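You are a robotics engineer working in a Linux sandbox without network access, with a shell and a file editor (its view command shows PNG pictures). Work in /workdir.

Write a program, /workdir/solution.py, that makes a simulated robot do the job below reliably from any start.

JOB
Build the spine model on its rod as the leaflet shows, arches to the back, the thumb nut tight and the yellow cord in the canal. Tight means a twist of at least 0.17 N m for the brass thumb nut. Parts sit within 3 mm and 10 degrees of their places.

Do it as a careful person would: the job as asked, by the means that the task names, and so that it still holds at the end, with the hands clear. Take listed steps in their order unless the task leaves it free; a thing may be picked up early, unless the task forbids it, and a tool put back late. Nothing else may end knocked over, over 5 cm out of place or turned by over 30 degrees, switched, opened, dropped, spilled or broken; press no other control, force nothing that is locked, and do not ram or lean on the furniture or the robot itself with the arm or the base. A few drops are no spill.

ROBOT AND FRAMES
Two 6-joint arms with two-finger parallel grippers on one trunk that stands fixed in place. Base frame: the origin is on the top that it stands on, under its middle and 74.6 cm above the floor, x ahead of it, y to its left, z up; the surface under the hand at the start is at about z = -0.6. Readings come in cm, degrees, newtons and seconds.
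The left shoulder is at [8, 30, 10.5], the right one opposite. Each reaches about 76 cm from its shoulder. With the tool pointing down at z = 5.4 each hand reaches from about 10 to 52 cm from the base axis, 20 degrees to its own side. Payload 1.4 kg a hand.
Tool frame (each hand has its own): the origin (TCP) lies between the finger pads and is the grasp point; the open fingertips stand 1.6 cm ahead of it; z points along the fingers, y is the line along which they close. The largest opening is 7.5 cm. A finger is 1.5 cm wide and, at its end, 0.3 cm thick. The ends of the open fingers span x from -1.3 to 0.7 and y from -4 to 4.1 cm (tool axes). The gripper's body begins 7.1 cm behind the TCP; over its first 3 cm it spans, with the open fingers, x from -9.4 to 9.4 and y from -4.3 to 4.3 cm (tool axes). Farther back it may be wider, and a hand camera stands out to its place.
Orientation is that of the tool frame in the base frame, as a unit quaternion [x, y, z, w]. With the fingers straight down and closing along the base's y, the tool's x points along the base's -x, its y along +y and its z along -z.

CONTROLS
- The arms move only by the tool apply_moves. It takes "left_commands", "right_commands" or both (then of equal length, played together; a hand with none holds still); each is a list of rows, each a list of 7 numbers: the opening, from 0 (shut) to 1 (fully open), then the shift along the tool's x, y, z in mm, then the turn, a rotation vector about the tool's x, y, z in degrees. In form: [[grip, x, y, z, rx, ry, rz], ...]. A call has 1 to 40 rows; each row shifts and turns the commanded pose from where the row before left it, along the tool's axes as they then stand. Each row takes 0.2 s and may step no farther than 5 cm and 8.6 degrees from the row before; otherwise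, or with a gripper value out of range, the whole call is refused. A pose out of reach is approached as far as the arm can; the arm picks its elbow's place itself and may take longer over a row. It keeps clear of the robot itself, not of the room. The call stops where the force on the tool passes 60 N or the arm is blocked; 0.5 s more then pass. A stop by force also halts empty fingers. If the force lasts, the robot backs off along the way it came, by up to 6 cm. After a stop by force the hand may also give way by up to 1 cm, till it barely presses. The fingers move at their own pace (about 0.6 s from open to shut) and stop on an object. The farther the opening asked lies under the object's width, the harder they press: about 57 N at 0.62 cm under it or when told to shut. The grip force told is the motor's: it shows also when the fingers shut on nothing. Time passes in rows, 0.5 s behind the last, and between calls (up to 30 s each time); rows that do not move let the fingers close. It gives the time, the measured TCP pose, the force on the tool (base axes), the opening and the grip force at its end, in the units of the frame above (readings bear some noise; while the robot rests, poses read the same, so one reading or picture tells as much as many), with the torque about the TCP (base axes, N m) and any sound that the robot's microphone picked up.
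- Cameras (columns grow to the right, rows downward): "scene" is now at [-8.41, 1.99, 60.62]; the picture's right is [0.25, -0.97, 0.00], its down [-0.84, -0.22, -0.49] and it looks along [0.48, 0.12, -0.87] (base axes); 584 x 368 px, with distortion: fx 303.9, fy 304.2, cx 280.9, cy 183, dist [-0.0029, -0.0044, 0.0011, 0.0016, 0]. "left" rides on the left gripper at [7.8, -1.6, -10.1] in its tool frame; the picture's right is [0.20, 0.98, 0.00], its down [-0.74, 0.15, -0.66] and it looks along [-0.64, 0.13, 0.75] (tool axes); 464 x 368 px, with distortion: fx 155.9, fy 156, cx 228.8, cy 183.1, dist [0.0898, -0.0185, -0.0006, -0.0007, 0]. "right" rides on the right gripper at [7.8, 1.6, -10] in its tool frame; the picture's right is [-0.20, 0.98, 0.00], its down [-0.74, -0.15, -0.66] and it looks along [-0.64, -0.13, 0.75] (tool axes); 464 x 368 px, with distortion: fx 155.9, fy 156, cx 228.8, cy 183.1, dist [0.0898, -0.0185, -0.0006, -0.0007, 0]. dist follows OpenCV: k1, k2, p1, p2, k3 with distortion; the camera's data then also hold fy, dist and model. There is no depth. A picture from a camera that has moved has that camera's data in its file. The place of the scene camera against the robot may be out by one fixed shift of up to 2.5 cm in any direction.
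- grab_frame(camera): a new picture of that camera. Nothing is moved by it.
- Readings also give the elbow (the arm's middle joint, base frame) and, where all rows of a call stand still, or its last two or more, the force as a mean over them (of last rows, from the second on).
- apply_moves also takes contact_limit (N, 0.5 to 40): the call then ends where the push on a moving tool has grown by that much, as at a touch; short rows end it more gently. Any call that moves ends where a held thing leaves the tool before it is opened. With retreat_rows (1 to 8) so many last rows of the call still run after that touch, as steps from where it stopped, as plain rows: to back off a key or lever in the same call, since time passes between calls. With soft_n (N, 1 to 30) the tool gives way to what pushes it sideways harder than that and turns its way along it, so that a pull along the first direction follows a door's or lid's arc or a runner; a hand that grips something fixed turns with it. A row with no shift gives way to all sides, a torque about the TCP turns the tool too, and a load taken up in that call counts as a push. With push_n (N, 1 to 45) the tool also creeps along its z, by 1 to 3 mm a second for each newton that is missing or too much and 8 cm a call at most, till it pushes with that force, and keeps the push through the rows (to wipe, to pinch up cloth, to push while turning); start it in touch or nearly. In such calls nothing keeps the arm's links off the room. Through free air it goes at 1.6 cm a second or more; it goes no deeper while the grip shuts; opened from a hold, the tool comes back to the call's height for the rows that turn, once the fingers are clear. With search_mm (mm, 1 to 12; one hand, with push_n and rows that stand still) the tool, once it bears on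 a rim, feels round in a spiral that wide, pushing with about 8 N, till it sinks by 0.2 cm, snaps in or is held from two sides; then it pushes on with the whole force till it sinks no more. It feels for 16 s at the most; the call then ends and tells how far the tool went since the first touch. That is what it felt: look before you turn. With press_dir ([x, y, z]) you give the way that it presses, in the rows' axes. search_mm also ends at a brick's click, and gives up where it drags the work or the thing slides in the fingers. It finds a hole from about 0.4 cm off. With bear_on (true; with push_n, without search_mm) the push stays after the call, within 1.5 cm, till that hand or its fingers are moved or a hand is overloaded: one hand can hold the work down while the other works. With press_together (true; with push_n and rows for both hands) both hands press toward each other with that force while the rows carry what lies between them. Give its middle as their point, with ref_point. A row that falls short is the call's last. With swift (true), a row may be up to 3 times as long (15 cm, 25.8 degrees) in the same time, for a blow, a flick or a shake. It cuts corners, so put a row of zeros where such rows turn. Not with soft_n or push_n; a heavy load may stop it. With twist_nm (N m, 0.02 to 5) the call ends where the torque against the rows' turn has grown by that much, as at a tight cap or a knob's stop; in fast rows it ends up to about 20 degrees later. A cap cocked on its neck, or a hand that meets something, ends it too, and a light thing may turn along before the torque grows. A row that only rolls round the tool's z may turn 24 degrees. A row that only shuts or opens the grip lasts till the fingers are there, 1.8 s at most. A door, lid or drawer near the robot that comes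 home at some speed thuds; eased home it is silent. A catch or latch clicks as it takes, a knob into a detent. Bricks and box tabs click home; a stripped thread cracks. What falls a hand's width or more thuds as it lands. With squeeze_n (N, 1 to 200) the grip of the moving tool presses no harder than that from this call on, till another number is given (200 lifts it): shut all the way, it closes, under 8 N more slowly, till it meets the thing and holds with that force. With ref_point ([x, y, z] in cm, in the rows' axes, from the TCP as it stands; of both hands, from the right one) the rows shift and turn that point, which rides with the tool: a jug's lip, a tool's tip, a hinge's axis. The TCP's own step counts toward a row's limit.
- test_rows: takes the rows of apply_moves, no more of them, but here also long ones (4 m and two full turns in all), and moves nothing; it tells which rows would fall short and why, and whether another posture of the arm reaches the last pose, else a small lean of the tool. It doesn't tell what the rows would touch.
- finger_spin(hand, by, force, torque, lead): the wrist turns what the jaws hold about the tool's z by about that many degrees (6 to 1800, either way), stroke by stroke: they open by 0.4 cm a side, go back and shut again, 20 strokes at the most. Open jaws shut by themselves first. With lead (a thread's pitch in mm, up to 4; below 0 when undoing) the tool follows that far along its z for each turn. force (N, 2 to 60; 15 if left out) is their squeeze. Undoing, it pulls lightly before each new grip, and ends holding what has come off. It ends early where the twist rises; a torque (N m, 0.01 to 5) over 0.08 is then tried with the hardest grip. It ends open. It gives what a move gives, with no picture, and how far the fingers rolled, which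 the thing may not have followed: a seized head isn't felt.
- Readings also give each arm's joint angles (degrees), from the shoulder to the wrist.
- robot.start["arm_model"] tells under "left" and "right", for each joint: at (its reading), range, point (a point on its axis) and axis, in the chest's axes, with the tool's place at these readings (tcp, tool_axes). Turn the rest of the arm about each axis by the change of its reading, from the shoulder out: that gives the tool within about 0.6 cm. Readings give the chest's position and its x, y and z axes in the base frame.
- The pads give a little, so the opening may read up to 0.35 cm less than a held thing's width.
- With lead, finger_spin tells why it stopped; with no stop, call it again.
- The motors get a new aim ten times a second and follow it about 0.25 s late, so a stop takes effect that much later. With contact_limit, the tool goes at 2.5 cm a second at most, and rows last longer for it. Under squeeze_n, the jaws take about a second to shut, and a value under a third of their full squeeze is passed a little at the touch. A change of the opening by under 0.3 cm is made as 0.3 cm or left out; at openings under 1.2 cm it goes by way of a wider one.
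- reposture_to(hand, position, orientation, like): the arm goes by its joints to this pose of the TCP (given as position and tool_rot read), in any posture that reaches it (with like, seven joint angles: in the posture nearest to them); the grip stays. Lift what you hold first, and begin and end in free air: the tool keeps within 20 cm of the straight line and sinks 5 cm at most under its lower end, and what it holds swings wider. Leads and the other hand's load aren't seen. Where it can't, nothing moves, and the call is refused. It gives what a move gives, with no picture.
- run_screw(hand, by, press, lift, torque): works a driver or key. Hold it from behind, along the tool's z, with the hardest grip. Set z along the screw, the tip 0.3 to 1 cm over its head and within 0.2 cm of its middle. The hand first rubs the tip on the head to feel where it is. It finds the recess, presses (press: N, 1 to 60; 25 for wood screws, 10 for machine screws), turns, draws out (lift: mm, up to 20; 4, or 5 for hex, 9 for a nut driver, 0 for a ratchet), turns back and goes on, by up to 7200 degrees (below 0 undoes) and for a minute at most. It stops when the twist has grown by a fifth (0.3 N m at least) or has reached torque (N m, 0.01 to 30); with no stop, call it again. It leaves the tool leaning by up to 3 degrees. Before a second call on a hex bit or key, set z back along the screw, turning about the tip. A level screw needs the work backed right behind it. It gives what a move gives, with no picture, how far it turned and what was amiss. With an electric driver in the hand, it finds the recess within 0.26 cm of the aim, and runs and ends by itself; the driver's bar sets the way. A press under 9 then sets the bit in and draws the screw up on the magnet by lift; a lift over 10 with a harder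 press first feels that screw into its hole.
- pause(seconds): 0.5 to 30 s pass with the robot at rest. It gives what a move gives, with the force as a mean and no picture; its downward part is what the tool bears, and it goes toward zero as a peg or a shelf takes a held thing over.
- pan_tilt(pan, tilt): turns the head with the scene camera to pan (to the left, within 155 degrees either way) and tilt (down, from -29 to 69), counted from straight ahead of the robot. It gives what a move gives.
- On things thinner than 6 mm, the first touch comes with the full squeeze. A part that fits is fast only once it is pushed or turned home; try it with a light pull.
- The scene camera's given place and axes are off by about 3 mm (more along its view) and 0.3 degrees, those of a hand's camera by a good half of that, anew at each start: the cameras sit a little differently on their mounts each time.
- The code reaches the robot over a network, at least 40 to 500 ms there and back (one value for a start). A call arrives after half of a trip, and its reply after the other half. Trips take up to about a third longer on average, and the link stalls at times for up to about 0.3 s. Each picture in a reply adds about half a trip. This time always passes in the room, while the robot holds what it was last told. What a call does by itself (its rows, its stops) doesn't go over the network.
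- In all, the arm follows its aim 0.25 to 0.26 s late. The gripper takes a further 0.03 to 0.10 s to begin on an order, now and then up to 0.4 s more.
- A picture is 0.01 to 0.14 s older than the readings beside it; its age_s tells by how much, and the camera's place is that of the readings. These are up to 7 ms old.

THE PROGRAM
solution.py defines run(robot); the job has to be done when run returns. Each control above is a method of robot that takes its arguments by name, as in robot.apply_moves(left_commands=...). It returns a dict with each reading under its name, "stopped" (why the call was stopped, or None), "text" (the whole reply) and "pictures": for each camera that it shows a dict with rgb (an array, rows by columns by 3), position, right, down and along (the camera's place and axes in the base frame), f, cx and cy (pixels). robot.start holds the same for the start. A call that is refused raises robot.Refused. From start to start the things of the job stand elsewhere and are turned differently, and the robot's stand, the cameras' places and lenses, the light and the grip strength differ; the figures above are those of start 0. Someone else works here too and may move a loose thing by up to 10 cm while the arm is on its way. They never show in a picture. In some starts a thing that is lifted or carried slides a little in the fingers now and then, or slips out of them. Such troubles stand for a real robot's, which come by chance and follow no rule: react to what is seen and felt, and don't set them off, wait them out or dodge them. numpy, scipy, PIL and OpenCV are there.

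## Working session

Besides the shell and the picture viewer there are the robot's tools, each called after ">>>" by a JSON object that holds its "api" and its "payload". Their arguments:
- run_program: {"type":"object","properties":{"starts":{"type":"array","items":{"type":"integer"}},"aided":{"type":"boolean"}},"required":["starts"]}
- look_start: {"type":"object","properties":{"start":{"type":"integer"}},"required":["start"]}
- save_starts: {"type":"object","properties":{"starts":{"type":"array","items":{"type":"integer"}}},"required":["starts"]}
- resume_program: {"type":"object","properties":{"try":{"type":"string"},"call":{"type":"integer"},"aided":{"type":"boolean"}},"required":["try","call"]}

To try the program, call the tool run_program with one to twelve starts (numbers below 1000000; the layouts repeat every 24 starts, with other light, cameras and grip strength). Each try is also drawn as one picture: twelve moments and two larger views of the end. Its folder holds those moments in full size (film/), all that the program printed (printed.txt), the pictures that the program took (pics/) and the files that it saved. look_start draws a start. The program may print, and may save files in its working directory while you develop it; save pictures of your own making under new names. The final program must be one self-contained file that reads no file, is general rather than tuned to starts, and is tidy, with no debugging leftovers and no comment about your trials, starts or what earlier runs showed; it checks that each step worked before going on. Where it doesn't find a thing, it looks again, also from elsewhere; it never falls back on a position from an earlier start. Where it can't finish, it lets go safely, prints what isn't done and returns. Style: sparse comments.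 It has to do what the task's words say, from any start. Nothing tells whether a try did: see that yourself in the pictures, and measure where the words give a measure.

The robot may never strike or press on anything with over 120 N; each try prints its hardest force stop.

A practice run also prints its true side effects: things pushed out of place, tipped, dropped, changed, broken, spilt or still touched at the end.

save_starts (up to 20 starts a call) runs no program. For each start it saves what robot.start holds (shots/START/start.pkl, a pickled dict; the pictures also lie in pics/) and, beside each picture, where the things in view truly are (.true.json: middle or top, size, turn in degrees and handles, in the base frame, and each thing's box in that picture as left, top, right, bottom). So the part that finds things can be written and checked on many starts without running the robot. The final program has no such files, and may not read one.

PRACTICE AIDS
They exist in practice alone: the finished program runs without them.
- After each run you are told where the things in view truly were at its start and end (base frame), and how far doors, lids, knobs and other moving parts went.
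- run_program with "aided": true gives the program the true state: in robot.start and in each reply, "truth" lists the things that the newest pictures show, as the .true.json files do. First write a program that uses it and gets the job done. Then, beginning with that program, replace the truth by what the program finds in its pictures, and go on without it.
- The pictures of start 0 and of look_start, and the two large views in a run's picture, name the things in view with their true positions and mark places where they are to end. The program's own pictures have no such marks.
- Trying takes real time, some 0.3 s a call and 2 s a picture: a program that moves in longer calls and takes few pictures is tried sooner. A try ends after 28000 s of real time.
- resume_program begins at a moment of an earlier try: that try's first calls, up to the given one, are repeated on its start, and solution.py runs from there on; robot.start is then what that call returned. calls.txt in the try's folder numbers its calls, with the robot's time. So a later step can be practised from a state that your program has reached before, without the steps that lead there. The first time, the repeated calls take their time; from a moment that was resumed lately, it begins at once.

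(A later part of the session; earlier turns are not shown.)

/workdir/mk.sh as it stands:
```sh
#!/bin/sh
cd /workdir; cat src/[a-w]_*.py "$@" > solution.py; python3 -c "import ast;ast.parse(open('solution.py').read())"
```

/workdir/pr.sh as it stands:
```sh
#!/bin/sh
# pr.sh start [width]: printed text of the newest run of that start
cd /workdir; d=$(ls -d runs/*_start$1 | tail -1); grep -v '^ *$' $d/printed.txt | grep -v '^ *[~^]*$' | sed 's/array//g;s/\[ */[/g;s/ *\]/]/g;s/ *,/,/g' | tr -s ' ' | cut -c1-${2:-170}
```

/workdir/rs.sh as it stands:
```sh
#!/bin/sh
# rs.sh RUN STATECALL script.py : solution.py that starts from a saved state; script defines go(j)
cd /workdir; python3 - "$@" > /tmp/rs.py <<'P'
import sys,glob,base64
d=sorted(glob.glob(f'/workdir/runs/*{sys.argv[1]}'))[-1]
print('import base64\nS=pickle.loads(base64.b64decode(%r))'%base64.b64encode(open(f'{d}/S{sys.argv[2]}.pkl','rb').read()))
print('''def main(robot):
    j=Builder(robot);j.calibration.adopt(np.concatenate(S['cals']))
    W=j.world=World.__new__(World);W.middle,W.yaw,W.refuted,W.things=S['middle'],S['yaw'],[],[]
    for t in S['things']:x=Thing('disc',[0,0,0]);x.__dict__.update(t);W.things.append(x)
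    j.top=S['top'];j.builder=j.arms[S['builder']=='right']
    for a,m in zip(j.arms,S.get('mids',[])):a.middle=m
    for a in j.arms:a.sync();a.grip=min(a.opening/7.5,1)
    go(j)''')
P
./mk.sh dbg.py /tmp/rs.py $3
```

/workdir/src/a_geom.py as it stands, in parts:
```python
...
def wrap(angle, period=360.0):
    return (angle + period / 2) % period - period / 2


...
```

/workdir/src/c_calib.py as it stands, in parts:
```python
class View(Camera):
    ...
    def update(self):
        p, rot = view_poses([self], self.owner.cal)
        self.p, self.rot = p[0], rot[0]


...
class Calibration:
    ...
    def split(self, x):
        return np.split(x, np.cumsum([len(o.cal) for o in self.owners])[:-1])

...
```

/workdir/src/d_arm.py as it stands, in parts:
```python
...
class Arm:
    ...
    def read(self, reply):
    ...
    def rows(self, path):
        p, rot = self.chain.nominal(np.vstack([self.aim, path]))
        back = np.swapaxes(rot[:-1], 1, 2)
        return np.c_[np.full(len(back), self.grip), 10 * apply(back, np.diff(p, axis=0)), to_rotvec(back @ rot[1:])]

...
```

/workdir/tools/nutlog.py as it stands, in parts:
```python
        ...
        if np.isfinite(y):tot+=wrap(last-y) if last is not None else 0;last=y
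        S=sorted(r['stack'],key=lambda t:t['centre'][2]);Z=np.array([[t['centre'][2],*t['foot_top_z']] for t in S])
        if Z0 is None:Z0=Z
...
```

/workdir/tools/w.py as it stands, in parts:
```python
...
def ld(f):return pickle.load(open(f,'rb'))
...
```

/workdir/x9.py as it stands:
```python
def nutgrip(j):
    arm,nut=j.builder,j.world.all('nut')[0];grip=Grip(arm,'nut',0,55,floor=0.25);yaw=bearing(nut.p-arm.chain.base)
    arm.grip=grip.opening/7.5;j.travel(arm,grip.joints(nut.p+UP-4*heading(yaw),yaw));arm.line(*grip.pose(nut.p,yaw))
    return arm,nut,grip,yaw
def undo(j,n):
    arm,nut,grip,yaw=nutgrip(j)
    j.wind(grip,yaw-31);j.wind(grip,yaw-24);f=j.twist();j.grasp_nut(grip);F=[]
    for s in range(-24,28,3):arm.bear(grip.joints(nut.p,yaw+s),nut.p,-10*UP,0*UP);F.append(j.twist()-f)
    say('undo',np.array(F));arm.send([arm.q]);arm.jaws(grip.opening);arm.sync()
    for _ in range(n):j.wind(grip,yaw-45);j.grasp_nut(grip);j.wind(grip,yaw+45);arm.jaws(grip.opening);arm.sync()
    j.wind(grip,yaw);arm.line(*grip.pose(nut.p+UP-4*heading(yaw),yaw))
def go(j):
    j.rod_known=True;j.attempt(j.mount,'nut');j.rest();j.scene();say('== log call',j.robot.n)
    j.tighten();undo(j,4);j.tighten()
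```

```bash
cd /workdir && ./rs.sh 041_start111 411 x9.py
```

```text
(no output)
```

>>> {"api": "resume_program", "payload": {"try": "041_start111", "call": 411, "aided": true}}

```text
start 111: the program ran to its end; ended at 1395 s after 452 calls; force stops 0; side effects: none; picture: runs/042_start111/film.png
truly, at the start (base frame, cm): spinal disc middle [53.7, -31.6, -0.4], turned 20.0 degrees; red tipped vertebra middle [39.8, 16.0, 0.4], turned -76.0 degrees; spinal disc middle [36.8, -55.5, -0.4], turned 14.0 degrees; orange tipped vertebra middle [20.0, -3.8, 0.4], turned -41.0 degrees; spinal disc middle [25.7, -30.1, -0.4], turned -159.0 degrees; yellow tipped vertebra middle [19.7, 33.7, 0.4], turned 55.0 degrees; spinal disc middle [55.1, -14.3, -0.4], turned -39.0 degrees; green tipped vertebra middle [41.4, 4.1, 0.4], turned 86.0 degrees; spinal disc middle [24.1, -58.0, -0.4], turned 2.0 degrees; blue tipped vertebra middle [36.7, 31.0, 0.4], turned -69.0 degrees; spinal disc middle [49.0, -23.8, -0.4], turned 29.0 degrees; purple tipped vertebra middle [25.6, 14.2, 0.3], turned 160.0 degrees; black collar middle [38.9, -32.0, -0.4], turned 72.0 degrees; spinal cord model middle [59.6, -50.0, 0.0], turned -169.0 degrees; brass thumb nut middle [28.7, -47.4, -0.1], turned 85.0 degrees; leaflet middle [59.7, 15.7, 12.4], turned -81.0 degrees
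truly, at the end (base frame, cm): spinal disc middle [36.4, -12.5, 11.7], turned 96.0 degrees; red tipped vertebra middle [39.0, -12.2, 6.8], turned -85.0 degrees; spinal disc middle [36.4, -12.5, 18.1], turned 94.0 degrees; orange tipped vertebra middle [39.1, -12.2, 10.1], turned -84.0 degrees; spinal disc middle [36.4, -12.5, 14.9], turned -85.0 degrees; yellow tipped vertebra middle [39.2, -12.2, 13.4], turned -84.0 degrees; green tipped vertebra middle [39.2, -12.2, 16.6], turned -85.0 degrees; spinal disc middle [36.4, -12.5, 21.3], turned 93.0 degrees; blue tipped vertebra middle [39.2, -12.3, 19.7], turned -86.0 degrees; spinal disc middle [36.4, -12.5, 8.4], turned 96.0 degrees; purple tipped vertebra middle [39.2, -12.3, 22.8], turned -86.0 degrees; black collar middle [36.3, -12.4, 24.3], turned 76.0 degrees; spinal cord model middle [59.6, -50.0, 0.0], turned -169.0 degrees; brass thumb nut middle [36.4, -12.5, 25.5], turned -118.0 degrees; spine stand middle [37.6, -12.3, 12.8], turned -83.0 degrees
```

```bash
cd /workdir && ./pr.sh 111 | grep -E 'undo|Troub|probe|seat'; python3 tools/nutlog.py 042_start111 > /tmp/o.txt; wc -l /tmp/o.txt; head -60 /tmp/o.txt | cut -c1-150
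```

```text
778 probe 0.82 [-0.05 -0.02 27.3] [-0.04 -0.07 26.48]
779 seat [-0.06 -0.03 26.23] 25.66 [2.3, 2.1, 4.6]
1193 undo [0.17 -0.11 -0.11 -0.01 -0.08 -0.04 -0.07 -0.08 -0.07 -0.05 -0.08 -0.06 -0.06 -0.07 -0.1 0.01 -0.04 -0.03]
81 /tmp/o.txt
042_start111 
 0@23 000000000000 0011111111110 n0.0  
 0@26 000000000010 0011111111110 n0.0  
 213@32 000000000010 0011111111220 n0.0  
 213@33 000000001010 0011111111220 n0.0  
 213@36 00000000a000 0011111111220 n0.0  
 320@37 0000a000a000 0011111111220 n-0.1  
 320@41 0000a001a000 0011111112220 n-0.1  
 533@47 0000a001a000 0111111122220 n-0.1  
 533@51 0000a001a000 0011111122220 n-0.1  
 639@52 0a00a001a000 0111111122220 n-0.2  
 745@57 0a00a101a000 0111111122220 n-0.2  
 958@71 0a00a1a1a000 0111111122220 n-0.2  
 1065@72 0a00a1a1a000 0111111122220 n-0.3  
 1278@82 00010101a000 0011111122220 n-0.3  
 1278@83 000101010000 0011111122220 n-0.3  
 1384@87 000101010000 0011111122220 n-0.4  
 1385@91 000100010000 0011111122220 n-0.4  
 1704@102 000100010000 0001111112220 n-0.4  
 1706@103 000100010000 0011111112220 n-0.4  
 1705@106 000100010000 0001111112220 n-0.4  
 1812@107 000100010010 0001111111220 n-0.5  
 1812@111 000100010000 0001111111220 n-0.5  
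 1918@112 000100011010 0001111111110 n-0.5  
 2025@117 000000000010 0000111111110 n-0.5  
 2131@122 100000100b1a 0000000000000 n-0.6  
 2131@123 100000101b1a 0000000000000 n-0.6  
 2131@126 100000101b2a 0000000000000 n-0.6  
 2238@127 100ba0001b1a 0000000000000 n-0.6  
 2311@132 1c0ba000ab0b 0000000000000 n-0.6  
 2311@133 1c0ba0a0ab0b 0000000000000 n-0.6  
 2312@134 1c0ba000ab0b 0000000000000 n-0.6  [2312] 
 2312@140 0c0ba000ab0b 0000000000000 n-0.6  -5 
 2314@143 1c0ba000ab0b 0000000000000 n-0.6  5 
 2317@144 1c0ba0a0ab0b 0000000000000 n-0.6  16 
 2320@146 0c0ba0aaab0b 0000000000000 n-0.6  11 
 2323@148 1c0ba0aaab0b 0000000000000 n-0.6  
 2323@149 0c0ba0aabb0b 0000000000000 n-0.6  19 
 2327@150 1c0ba0aabb0b 0000000000000 n-0.6  13 
 2330@152 1c0ba0abbb0b 0000000000000 n-0.6  
 2330@153 0c0ba0abbb0b 0000000000000 n-0.6  12 
 2333@154 1c0ba0abbb0b 0000000000000 n-0.6  18 
 2336@156 0c0ba0abbb0b 0000000000000 n-0.6  16 
 2339@158 0c0ba0acbb0b 0000000000000 n-0.6  11 10 11 10 11 13 15 11 9 [2365] -12 -5 8 5 3 3 
 2381@201 0c0baaacbb0b 0000000000000 n-0.6  13 2 3 
 2390@207 0c0babacbb0b 0000000000000 n-0.6  6 8 10 
 2399@213 0c0bacacbb0b 0000000000000 n-0.6  7 4 11 6 -1 12 
 2413@225 0c0babacbb0b 0000000000000 n-0.6  
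 2413@229 0c0bacacbb0b 0000000000000 n-0.6  
 2416@232 0c0babacbb0b 0000000000000 n-0.6  [2416] 
 2416@237 0c0bacacbb0b 0000000000000 n-0.6  -12 14 19 57 [2421] 17 -10 -10 -1 
 2410@264 0c0babacbb0b 0000000000000 n-0.6  -8 -4 -7 -7 -6 
 2394@274 0c0baaacbb0b 0000000000000 n-0.6  -5 -8 -6 -6 
 2383@282 0c0ba0acbb0b 0000000000000 n-0.6  -6 -10 
 2376@286 0c0baaacbb0b 0000000000000 n-0.6  1 
 2373@288 0c0ba0acbb0b 0000000000000 n-0.6  -4 -3 
 2280@297 1a0ba0001b1b 0000000000000 n-0.6  
 2190@302 100a00000b1a 0000000000000 n-0.6  
 2100@307 100100101a2a 0000000000000 n-0.6  
 2009@312 100100100020 0000000011110 n-0.5  
```

```bash
cd /workdir && tail -21 /tmp/o.txt | cut -c1-150 | sed 's/0000000000000 n-0.6//' | tr '\n' ' '; python3 - <<'E'
exec(open('tools/w.py').read())
D=ld('runs/042_start111/D.pkl')
for i in (23,126,240):
    r=[m for m in D['mov'] if m[0]>=i][0][3];print([(t['name'][:3],t['centre'][:2]) for t in sorted(r['stack'],key=lambda t:t['centre'][2]) if 'vert' not in t['name']])
E
```

```text
 2010@320 100100000010 0000001111110 n-0.5    2117@321 100000100a2a     2118@322 100000101a2a     2224@326 100ba0001b1a     2304@331 1c0ba000ab0b     2304@333 1c0ba0000b0b   [2304]   2304@339 1c0ba000ab0b   5   2306@341 1c0ba0000b0b   11   2309@343 1c0ba0a0ab0b     2309@344 1c0ba000ab0b   13 12   2315@347 1c0ba0a0ab0b     2315@348 1c0ba000ab0b   13 13 12   2324@353 1c0ba000bb0b   12   2328@355 1c0ba0aabb0b   12   2331@357 0c0ba0aabb0b   12   2334@359 0c0ba00bbb0b   12   2336@362 0c0ba00cbb0b   12   2339@363 0c0ba0acbb0b   11 17 16 18 13 13 [2357] -5 12 12 13 12 16 14 8   2381@404 0c0baaacbb0b   16 14 21   2391@410 0c0babacbb0b   22 23   2397@414 0c0bacacbb0b   20 19 12 12 12 [2413] -16 7 9 0 29 39 end 2421.0 [('spi', [36.6, -12.4]), ('spi', [36.6, -12.4]), ('spi', [36.6,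 -12.4]), ('spi', [36.6, -12.4]), ('spi', [36.6, -12.5]), ('bla', [36.5, -12.4]), ('bra', [36.5, -12.4])]
[('spi', [36.6, -12.4]), ('spi', [36.6, -12.4]), ('spi', [36.6, -12.4]), ('spi', [36.6, -12.4]), ('spi', [36.5, -12.4]), ('bla', [36.5, -12.4]), ('bra', [36.5, -12.4])]
[('spi', [36.4, -12.5]), ('spi', [36.4, -12.5]), ('spi', [36.5, -12.5]), ('spi', [36.4, -12.5]), ('spi', [36.4, -12.5]), ('bla', [36.3, -12.4]), ('bra', [36.4, -12.5])]
```

View /workdir/runs/042_start111/film.png

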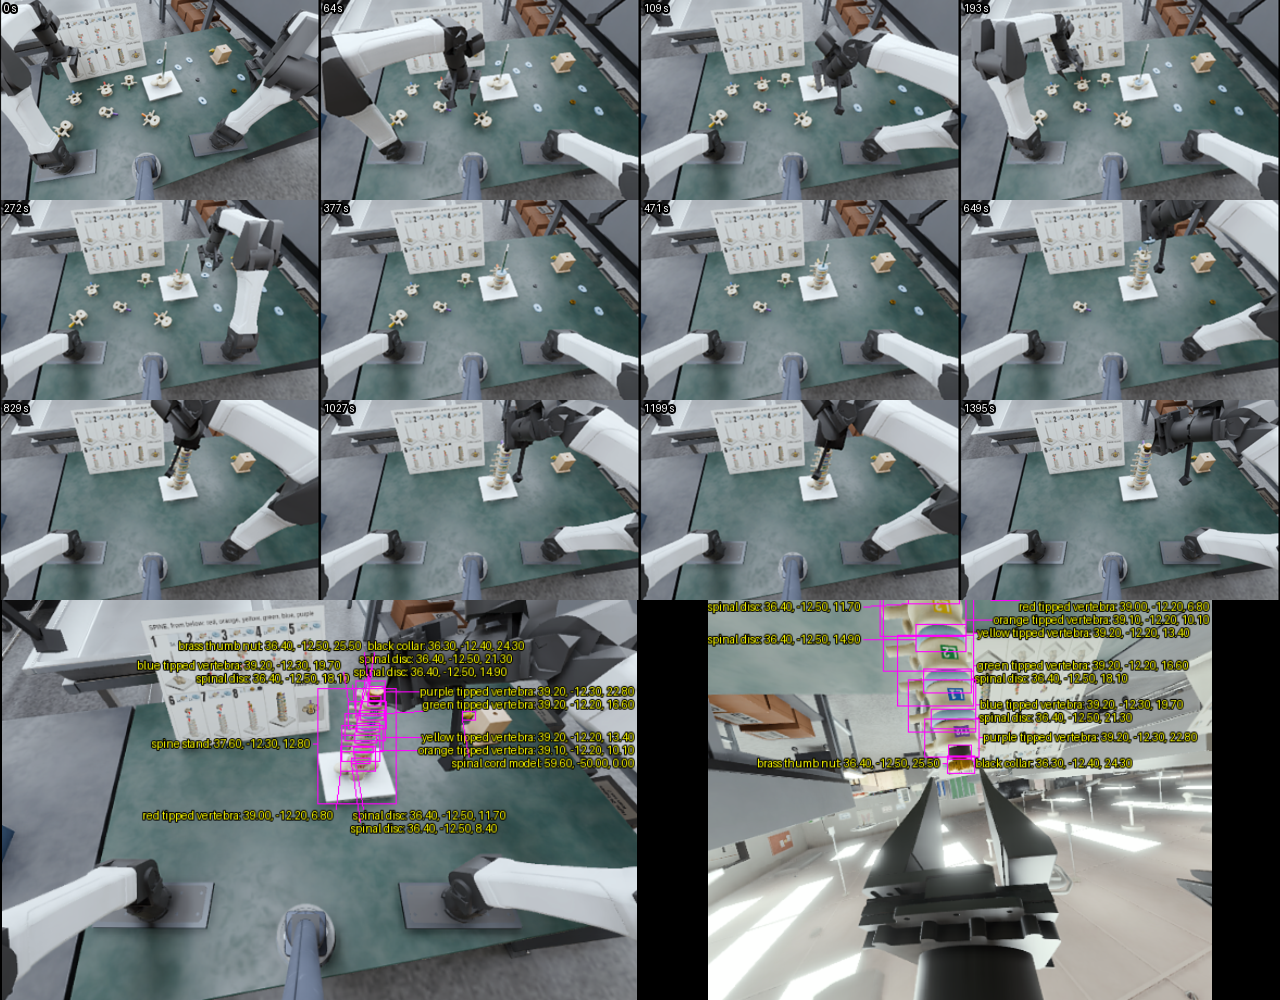

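```bash
cd /workdir; cat > /tmp/t.py <<'E'
exec(open('tools/w.py').read())
import re
R=ld('v/R.pkl')
for n,r in R.items():
    tz=r['truth'][0][1][0]['foot_top_z'][0];seats=[l for l in r['L'] if ' seat [' in l]
    def f(l):a=[np.array(x.replace(',',' ').split(),float) for x in re.findall(r'\[([-\d., ]+)\]',l)];top=float(l.split(']')[1].split()[0]);return '%.2f,%.2f,%.2f F%.0f'%(*a[0][:2],a[0][2]-top,a[1][2])
    def st(t):
        S={round((x['centre'][2]-tz-5.9)/1.6):x for tt,T in r['truth'] if tt<=t+1 for x in T if x['centre'][2]>4.5 and any(k in x['name'] for k in('disc','vertebra','collar'))}
        return S
    ts=[float(l.split()[0])+6 for l in seats]
    print(n,f(seats[0]),'|',' '.join('%d'%round(10*(st(ts[k])[k]['foot_top_z'][1]-tz)) if k in st(ts[k]) else '-' for k in range(13)),'|',''.join('%d'%st(ts[k])[k]['tilt'] if k in st(ts[k]) else '-' for k in range(13)))
E
python3 /tmp/t.py
```

```text
49 -0.03,0.09,0.24 F2 | 64 89 96 122 129 154 161 186 193 218 225 248 256 | 0000000001030
53 0.16,-0.03,0.21 F2 | 64 89 97 122 130 155 162 186 194 218 225 249 256 | 0000000000030
68 0.05,0.02,0.05 F5 | 64 89 97 122 129 154 162 186 193 218 225 248 256 | 0000000000020
70 -0.01,0.04,0.14 F6 | 64 89 97 122 129 154 162 186 193 217 225 249 256 | 0000000000030
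76 -0.03,0.03,-0.09 F3 | 64 89 97 122 130 155 162 186 194 218 225 249 256 | 0000000000030
104 0.01,0.13,0.07 F3 | 64 89 97 122 129 154 162 186 194 218 225 248 256 | 0000000000010
96 0.18,0.12,0.13 F1 | 64 90 97 123 130 155 162 187 194 218 225 249 256 | 0000000000030
108 0.10,-0.08,0.17 F2 | 64 89 97 122 130 154 162 186 193 217 225 249 256 | 0000000000030
109 0.06,0.04,0.08 F5 | 64 90 97 122 130 155 162 187 194 218 225 249 256 | 0000000001030
110 0.03,0.01,0.12 F2 | 64 89 97 122 129 154 162 186 194 218 225 247 256 | 0000000000000
117 0.04,-0.07,0.13 F1 | 64 89 96 122 129 154 162 186 193 217 225 249 256 | 0000000000040
119 0.02,0.06,0.07 F2 | 64 90 97 123 130 155 162 187 194 218 225 249 256 | 0000000000030
82 -0.15,0.05,0.05 F7 | 64 89 97 122 130 155 162 187 194 218 225 249 256 | 0000000000030
54 0.21,0.02,0.18 F3 | 64 90 97 123 130 155 163 187 195 219 226 250 257 | 0000000111131
112 0.19,-0.17,0.19 F4 | 64 90 97 123 130 155 163 187 194 219 226 250 257 | 0000000001030
98 -0.03,0.14,0.23 F5 | 64 89 97 122 130 155 162 187 194 218 225 249 257 | 0000000001131
105 -0.01,0.01,0.06 F3 | 64 89 97 122 130 155 163 187 195 219 226 249 257 | 0000001112132
111 0.62,0.06,0.28 F1 | 64 89 97 122 130 155 162 187 194 219 226 248 257 | 0000000111111
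113 0.05,-0.06,0.29 F5 | 64 89 97 122 130 155 162 187 194 218 226 249 257 | 0000000111132
127 0.16,0.00,0.20 F3 | 64 90 97 122 130 155 162 187 194 218 225 249 257 | 0000000001031
138 0.04,-0.10,0.20 F8 | 64 89 97 122 129 154 162 186 193 218 225 248 256 | 0000000000030
115 0.01,-0.06,0.13 F4 | 64 89 96 122 129 155 162 186 194 218 225 249 256 | 0000000000030
```

```bash
cd /workdir && grep ' == ' runs/041_start117/printed.txt | tail -4 | head -2; c=$(grep '== mount nut' runs/041_start117/printed.txt | awk '{print $NF}'); ./rs.sh 041_start117 $c x9.py
```

```text
744 == mount nut call 416
782 == tighten call 440
```

>>> {"api": "resume_program", "payload": {"try": "041_start117", "call": 416, "aided": true}}

```text
start 117: the program ran to its end; ended at 1290 s after 318 calls; force stops 0; side effects: none; picture: runs/043_start117/film.png
truly, at the start (base frame, cm): spinal disc middle [36.8, -6.6, 0.0], turned -92.0 degrees; red tipped vertebra middle [42.1, 54.2, 0.8], turned -47.0 degrees; spinal disc middle [14.6, -8.4, 0.0], turned 141.0 degrees; orange tipped vertebra middle [28.6, 36.1, 0.8], turned 0.0 degrees; spinal disc middle [30.5, -20.2, 0.0], turned 0.0 degrees; yellow tipped vertebra middle [24.6, 64.0, 0.8], turned -27.0 degrees; spinal disc middle [26.1, 6.2, 0.0], turned 134.0 degrees; green tipped vertebra middle [41.7, 37.9, 0.8], turned -48.0 degrees; spinal disc middle [9.0, 5.5, 0.0], turned -123.0 degrees; blue tipped vertebra middle [37.6, 71.3, 0.8], turned -5.0 degrees; spinal disc middle [21.1, -24.8, 0.0], turned -178.0 degrees; purple tipped vertebra middle [21.6, 50.4, 0.7], turned 82.0 degrees; black collar middle [23.3, 19.0, 0.0], turned 93.0 degrees; spinal cord model middle [52.7, -3.6, 0.4], turned -121.0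 degrees; brass thumb nut middle [44.9, 5.7, 0.3], turned 122.0 degrees; spine stand middle [35.4, 20.1, 13.2], turned -90.0 degrees
truly, at the end (base frame, cm): spinal disc middle [34.2, 20.1, 8.9], turned -89.0 degrees; red tipped vertebra middle [36.9, 20.1, 7.2], turned -90.0 degrees; spinal disc middle [34.2, 20.1, 15.4], turned -90.0 degrees; orange tipped vertebra middle [36.9, 20.1, 10.5], turned -90.0 degrees; spinal disc middle [34.2, 20.1, 18.6], turned 91.0 degrees; yellow tipped vertebra middle [36.9, 20.1, 13.8], turned -88.0 degrees; green tipped vertebra middle [36.9, 20.0, 17.0], turned -91.0 degrees; spinal disc middle [34.1, 20.1, 12.2], turned -89.0 degrees; blue tipped vertebra middle [37.0, 20.1, 20.2], turned -90.0 degrees; spinal disc middle [34.2, 20.1, 21.7], turned -88.0 degrees; purple tipped vertebra middle [37.0, 20.2, 23.3], turned -88.0 degrees; black collar middle [34.2, 20.1, 24.8], turned 159.0 degrees; spinal cord model middle [52.7, -3.6, 0.4], turned -121.0 degrees; brass thumb nut middle [34.2, 20.0, 25.9], turned 128.0 degrees; spine stand middle [35.4, 20.1, 13.2], turned -90.0 degrees; leaflet middle [60.8, 47.6, 12.8], turned -92.0 degrees
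```

```bash
cd /workdir && ./pr.sh 117 | grep -E 'undo|Troub|probe|seat'; python3 tools/nutlog.py 043_start117 > /tmp/o.txt; wc -l /tmp/o.txt; head -50 /tmp/o.txt | cut -c1-150| sed 's/ 0000000000000* n/ n/'
```

```text
771 probe 0.02 [-0.05 0.02 27.3] [-0.07 -0.02 27.28]
777 probe -0.04 [0.1 0.02 27.3] [0.47 -0.07 27.34]
784 probe 0.76 [-0.2 0.05 27.3] [-0.22 0.01 26.54]
785 seat [-0.16 -0.02 26.31] 25.66 [1.6, -0.3, 2.5]
1158 undo [0.23 0.21 0.31 0.19 -0.04 -0.16 -0.23 -0.19 -0.19 -0.13 -0.15 -0.14 -0.18 -0.13 -0.08 -0.07 -0.07 -0.11]
35 /tmp/o.txt
043_start117 
 0@32 000000000000 n0.0  
 272@46 000000000000 n-0.1  
 361@51 000010000000 n-0.1  
 542@65 000000000000 n-0.1  
 632@66 000000000000 n-0.2  
 811@76 000010000000 n-0.2  
 992@86 000010000000 n-0.3  
 991@90 000000000000 n-0.3  
 1082@91 000010000000 n-0.3  
 1351@106 131323233032 n-0.4  
 1443@115 131323133032 n-0.4  
 1532@120 131323233032 n-0.4  
 1622@122 131323133032 n-0.4  
 1712@126 131323133032 n-0.5  
 1712@130 131323233032 n-0.5  
 1802@135 131323133032 n-0.5  
 1982@145 131323233032 n-0.5  
 2072@146 131323133031 n-0.6  
 2134@153 131333133031 n-0.6  [2134] 2 13 
 2135@163 131323133031 n-0.6  17 25 19 20 28 25 29 28 30 34 35 
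 2163@185 131313133031 n-0.6  34 37 
 2166@190 131323133031 n-0.6  [2166] 
 2166@198 131313133031 n-0.6  23 21 30 19 -3 -16 -22 
 2161@214 131323133031 n-0.6  -18 
 2158@215 131313133031 n-0.6  -18 
 2155@217 131323133031 n-0.6  -12 -14 -13 
 2145@223 131333133031 n-0.6  -18 -12 -8 -6 -6 -11 
 2038@240 131323133032 n-0.5  
 1982@273 131323233032 n-0.5  
 2072@274 131323133031 n-0.6  [2135] 
 2133@286 131333133031 n-0.6  -5 11 
 2135@291 131323133031 n-0.6  9 20 17 26 26 26 28 25 26 33 
 2162@311 131313133031 n-0.6  29 33 
 2164@316 131323133031 n-0.6  end 2164.0
```

```bash
cd /workdir; cat > /tmp/t.py <<'E'
exec(open('tools/w.py').read())
R=ld('v/R.pkl');rows={}
for n,r in R.items():
    t0=[float(l.split()[0]) for l in r['L'] if '== tighten' in l][0];t1=[float(l.split()[0]) for l in r['L'] if '== lay' in l][0];tz=r['truth'][0][1][0]['foot_top_z'][0]
    def st(a,b):
        S={round((x['centre'][2]-tz-5.9)/1.6):x for tt,T in r['truth'] if a<=tt<=b for x in T if x['centre'][2]>4.5 and any(k in x['name'] for k in('disc','vertebra','collar'))}
        S.update({k:x for tt,T in r['truth'] if a<=tt<=b for x in T for k in('stand','nut') if k in x['name']});return S
    A,B=st(0,t0+1),st(t1,t1+45);rows[n]=A,B
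    z=lambda x:x['centre'][2]+sum(x['foot_top_z'])
    print(n.rjust(3),''.join('cba0123456789'[int(np.clip(round(10*(z(B[k])-z(A[k]))),-3,9))+3] if k in B else '?' for k in range(13)),' '.join('%d'%wrap(B[k]['yaw']-A[k]['yaw']) if k in B else '?' for k in ['stand',*range(13)]),A['stand']['size'],A[12]['size'],A[1]['size'])
pickle.dump(rows,open('v/AB.pkl','wb'))
E
python3 /tmp/t.py | sed 's/\[17.0, 15.0, 27.3\] \[2.2, 2.2, 0.9\]//'
```

```text
 49 3000013233021 -4 -4 -5 -4 -4 -4 -4 -4 -4 -4 -5 -3 -5 -5  [8.6, 9.0, 2.6]
 53 0102320303323 0 0 0 0 1 0 0 1 1 0 1 0 3 3  [8.6, 9.0, 2.6]
 68 0121320233031 0 -1 0 0 0 -1 0 0 0 0 0 0 0 -1  [8.6, 9.0, 2.6]
 70 0031320233031 0 -1 -1 -1 -1 -1 0 -1 -1 -1 0 -1 -1 -1  [8.6, 9.0, 2.6]
 76 0102320103321 0 0 0 0 0 0 0 0 0 0 1 1 1 0  [8.6, 9.0, 2.6]
104 0101320233021 -1 -1 0 0 0 -1 0 0 -1 0 -1 0 -1 -1  [8.6, 9.0, 2.6]
 96 0001013300322 0 0 0 0 0 0 0 0 1 1 1 1 2 3  [8.6, 9.0, 2.6]
108 0031320233031 0 0 -1 0 0 0 1 1 1 1 2 3 3 3  [8.6, 9.0, 2.6]
109 0103010201322 0 0 0 0 0 0 0 0 0 0 0 0 0 0  [8.6, 9.0, 2.6]
110 0101320223221 1 1 1 1 1 1 1 2 1 1 1 1 1 1  [8.6, 9.0, 2.6]
117 0131303133031 0 0 0 0 0 0 0 0 0 0 1 2 1 1  [8.6, 9.0, 2.6]
119 0001023300322 1 1 2 2 2 2 2 3 3 2 2 2 4 3  [8.6, 9.0, 2.6]
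 82 0000ba0002010 0 0 -1 0 -1 0 -1 -1 -1 -1 -2 -2 -2 -2  [8.6, 9.0, 2.6]
 54 0a0acaa0aabab -1 -1 -2 -1 -2 -2 -2 -2 -3 -4 -3 -3 -4 -5  [8.6, 9.0, 2.6]
112 000b00a001b1a -1 -1 -1 -1 -1 -1 -1 -2 -1 -1 -1 -1 -1 -1  [8.6, 9.0, 2.6]
 98 a0c0baaacaa0b 0 0 -1 -1 -1 -1 -1 -1 -1 -1 -2 -3 -3 -4  [8.6, 9.0, 2.6]
105 000acaaacccac -1 0 -1 -2 -1 -2 -2 -3 -3 -3 -3 -3 -3 -4  [8.6, 9.0, 2.6]
111 00c0bacacbbab 0 0 -1 -1 -1 -2 -2 -2 -2 -2 -3 -3 -3 -9  [8.6, 9.0, 2.6]
113 a0a1a0cac0aac -1 0 -1 -2 -1 -2 -2 -2 -1 -2 -2 -3 -3 -4  [8.6, 9.0, 2.6]
127 00000a0a0101a 0 0 0 0 -1 0 -1 -1 -1 -1 -1 -2 -2 -2  [8.6, 9.0, 2.6]
138 c000000133020 0 -1 -1 -1 -1 0 0 -1 -1 0 0 -1 -1 -1  [8.6, 9.0, 2.6]
115 c00a0ac0a0010 0 -1 -1 -2 -2 -3 -2 -2 -2 -2 -2 -2 -2 -3  [8.6, 9.0, 2.6]
```

```bash
cd /workdir && ls && wc -l src/*.py && cat mk.sh rs.sh && cat x9.py
```

```text
dbg.py
kin.py
mk.sh
mock.sh
old
pics
pr.sh
rs.sh
runs
shots
solution.py
src
start0
tools
v
x1.py
x2.py
x3.py
x4.py
x5.py
x6.py
x7.py
x8.py
x9.py
  192 src/a_geom.py
  121 src/b_space.py
  144 src/c_calib.py
  133 src/d_arm.py
  141 src/e_shapes.py
  187 src/f_vision.py
  190 src/g_world.py
  193 src/h_rig.py
  264 src/i_plan.py
  278 src/j_job.py
 1843 total
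#!/bin/sh
cd /workdir; cat src/[a-w]_*.py "$@" > solution.py; python3 -c "import ast;ast.parse(open('solution.py').read())"
#!/bin/sh
# rs.sh RUN STATECALL script.py : solution.py that starts from a saved state; script defines go(j)
cd /workdir; python3 - "$@" > /tmp/rs.py <<'P'
import sys,glob,base64
d=sorted(glob.glob(f'/workdir/runs/*{sys.argv[1]}'))[-1]
print('import base64\nS=pickle.loads(base64.b64decode(%r))'%base64.b64encode(open(f'{d}/S{sys.argv[2]}.pkl','rb').read()))
print('''def main(robot):
    j=Builder(robot);j.calibration.adopt(np.concatenate(S['cals']))
    W=j.world=World.__new__(World);W.middle,W.yaw,W.refuted,W.things=S['middle'],S['yaw'],[],[]
    for t in S['things']:x=Thing('disc',[0,0,0]);x.__dict__.update(t);W.things.append(x)
    j.top=S['top'];j.builder=j.arms[S['builder']=='right']
    for a,m in zip(j.arms,S.get('mids',[])):a.middle=m
    for a in j.arms:a.sync();a.grip=min(a.opening/7.5,1)
    go(j)''')
P
./mk.sh dbg.py /tmp/rs.py $3
def nutgrip(j):
    arm,nut=j.builder,j.world.all('nut')[0];grip=Grip(arm,'nut',0,55,floor=0.25);yaw=bearing(nut.p-arm.chain.base)
    arm.grip=grip.opening/7.5;j.travel(arm,grip.joints(nut.p+UP-4*heading(yaw),yaw));arm.line(*grip.pose(nut.p,yaw))
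    return arm,nut,grip,yaw
def undo(j,n):
    arm,nut,grip,yaw=nutgrip(j)
    j.wind(grip,yaw-31);j.wind(grip,yaw-24);f=j.twist();j.grasp_nut(grip);F=[]
    for s in range(-24,28,3):arm.bear(grip.joints(nut.p,yaw+s),nut.p,-10*UP,0*UP);F.append(j.twist()-f)
    say('undo',np.array(F));arm.send([arm.q]);arm.jaws(grip.opening);arm.sync()
    for _ in range(n):j.wind(grip,yaw-45);j.grasp_nut(grip);j.wind(grip,yaw+45);arm.jaws(grip.opening);arm.sync()
    j.wind(grip,yaw);arm.line(*grip.pose(nut.p+UP-4*heading(yaw),yaw))
def go(j):
    j.rod_known=True;j.attempt(j.mount,'nut');j.rest();j.scene();say('== log call',j.robot.n)
    j.tighten();undo(j,4);j.tighten()
```

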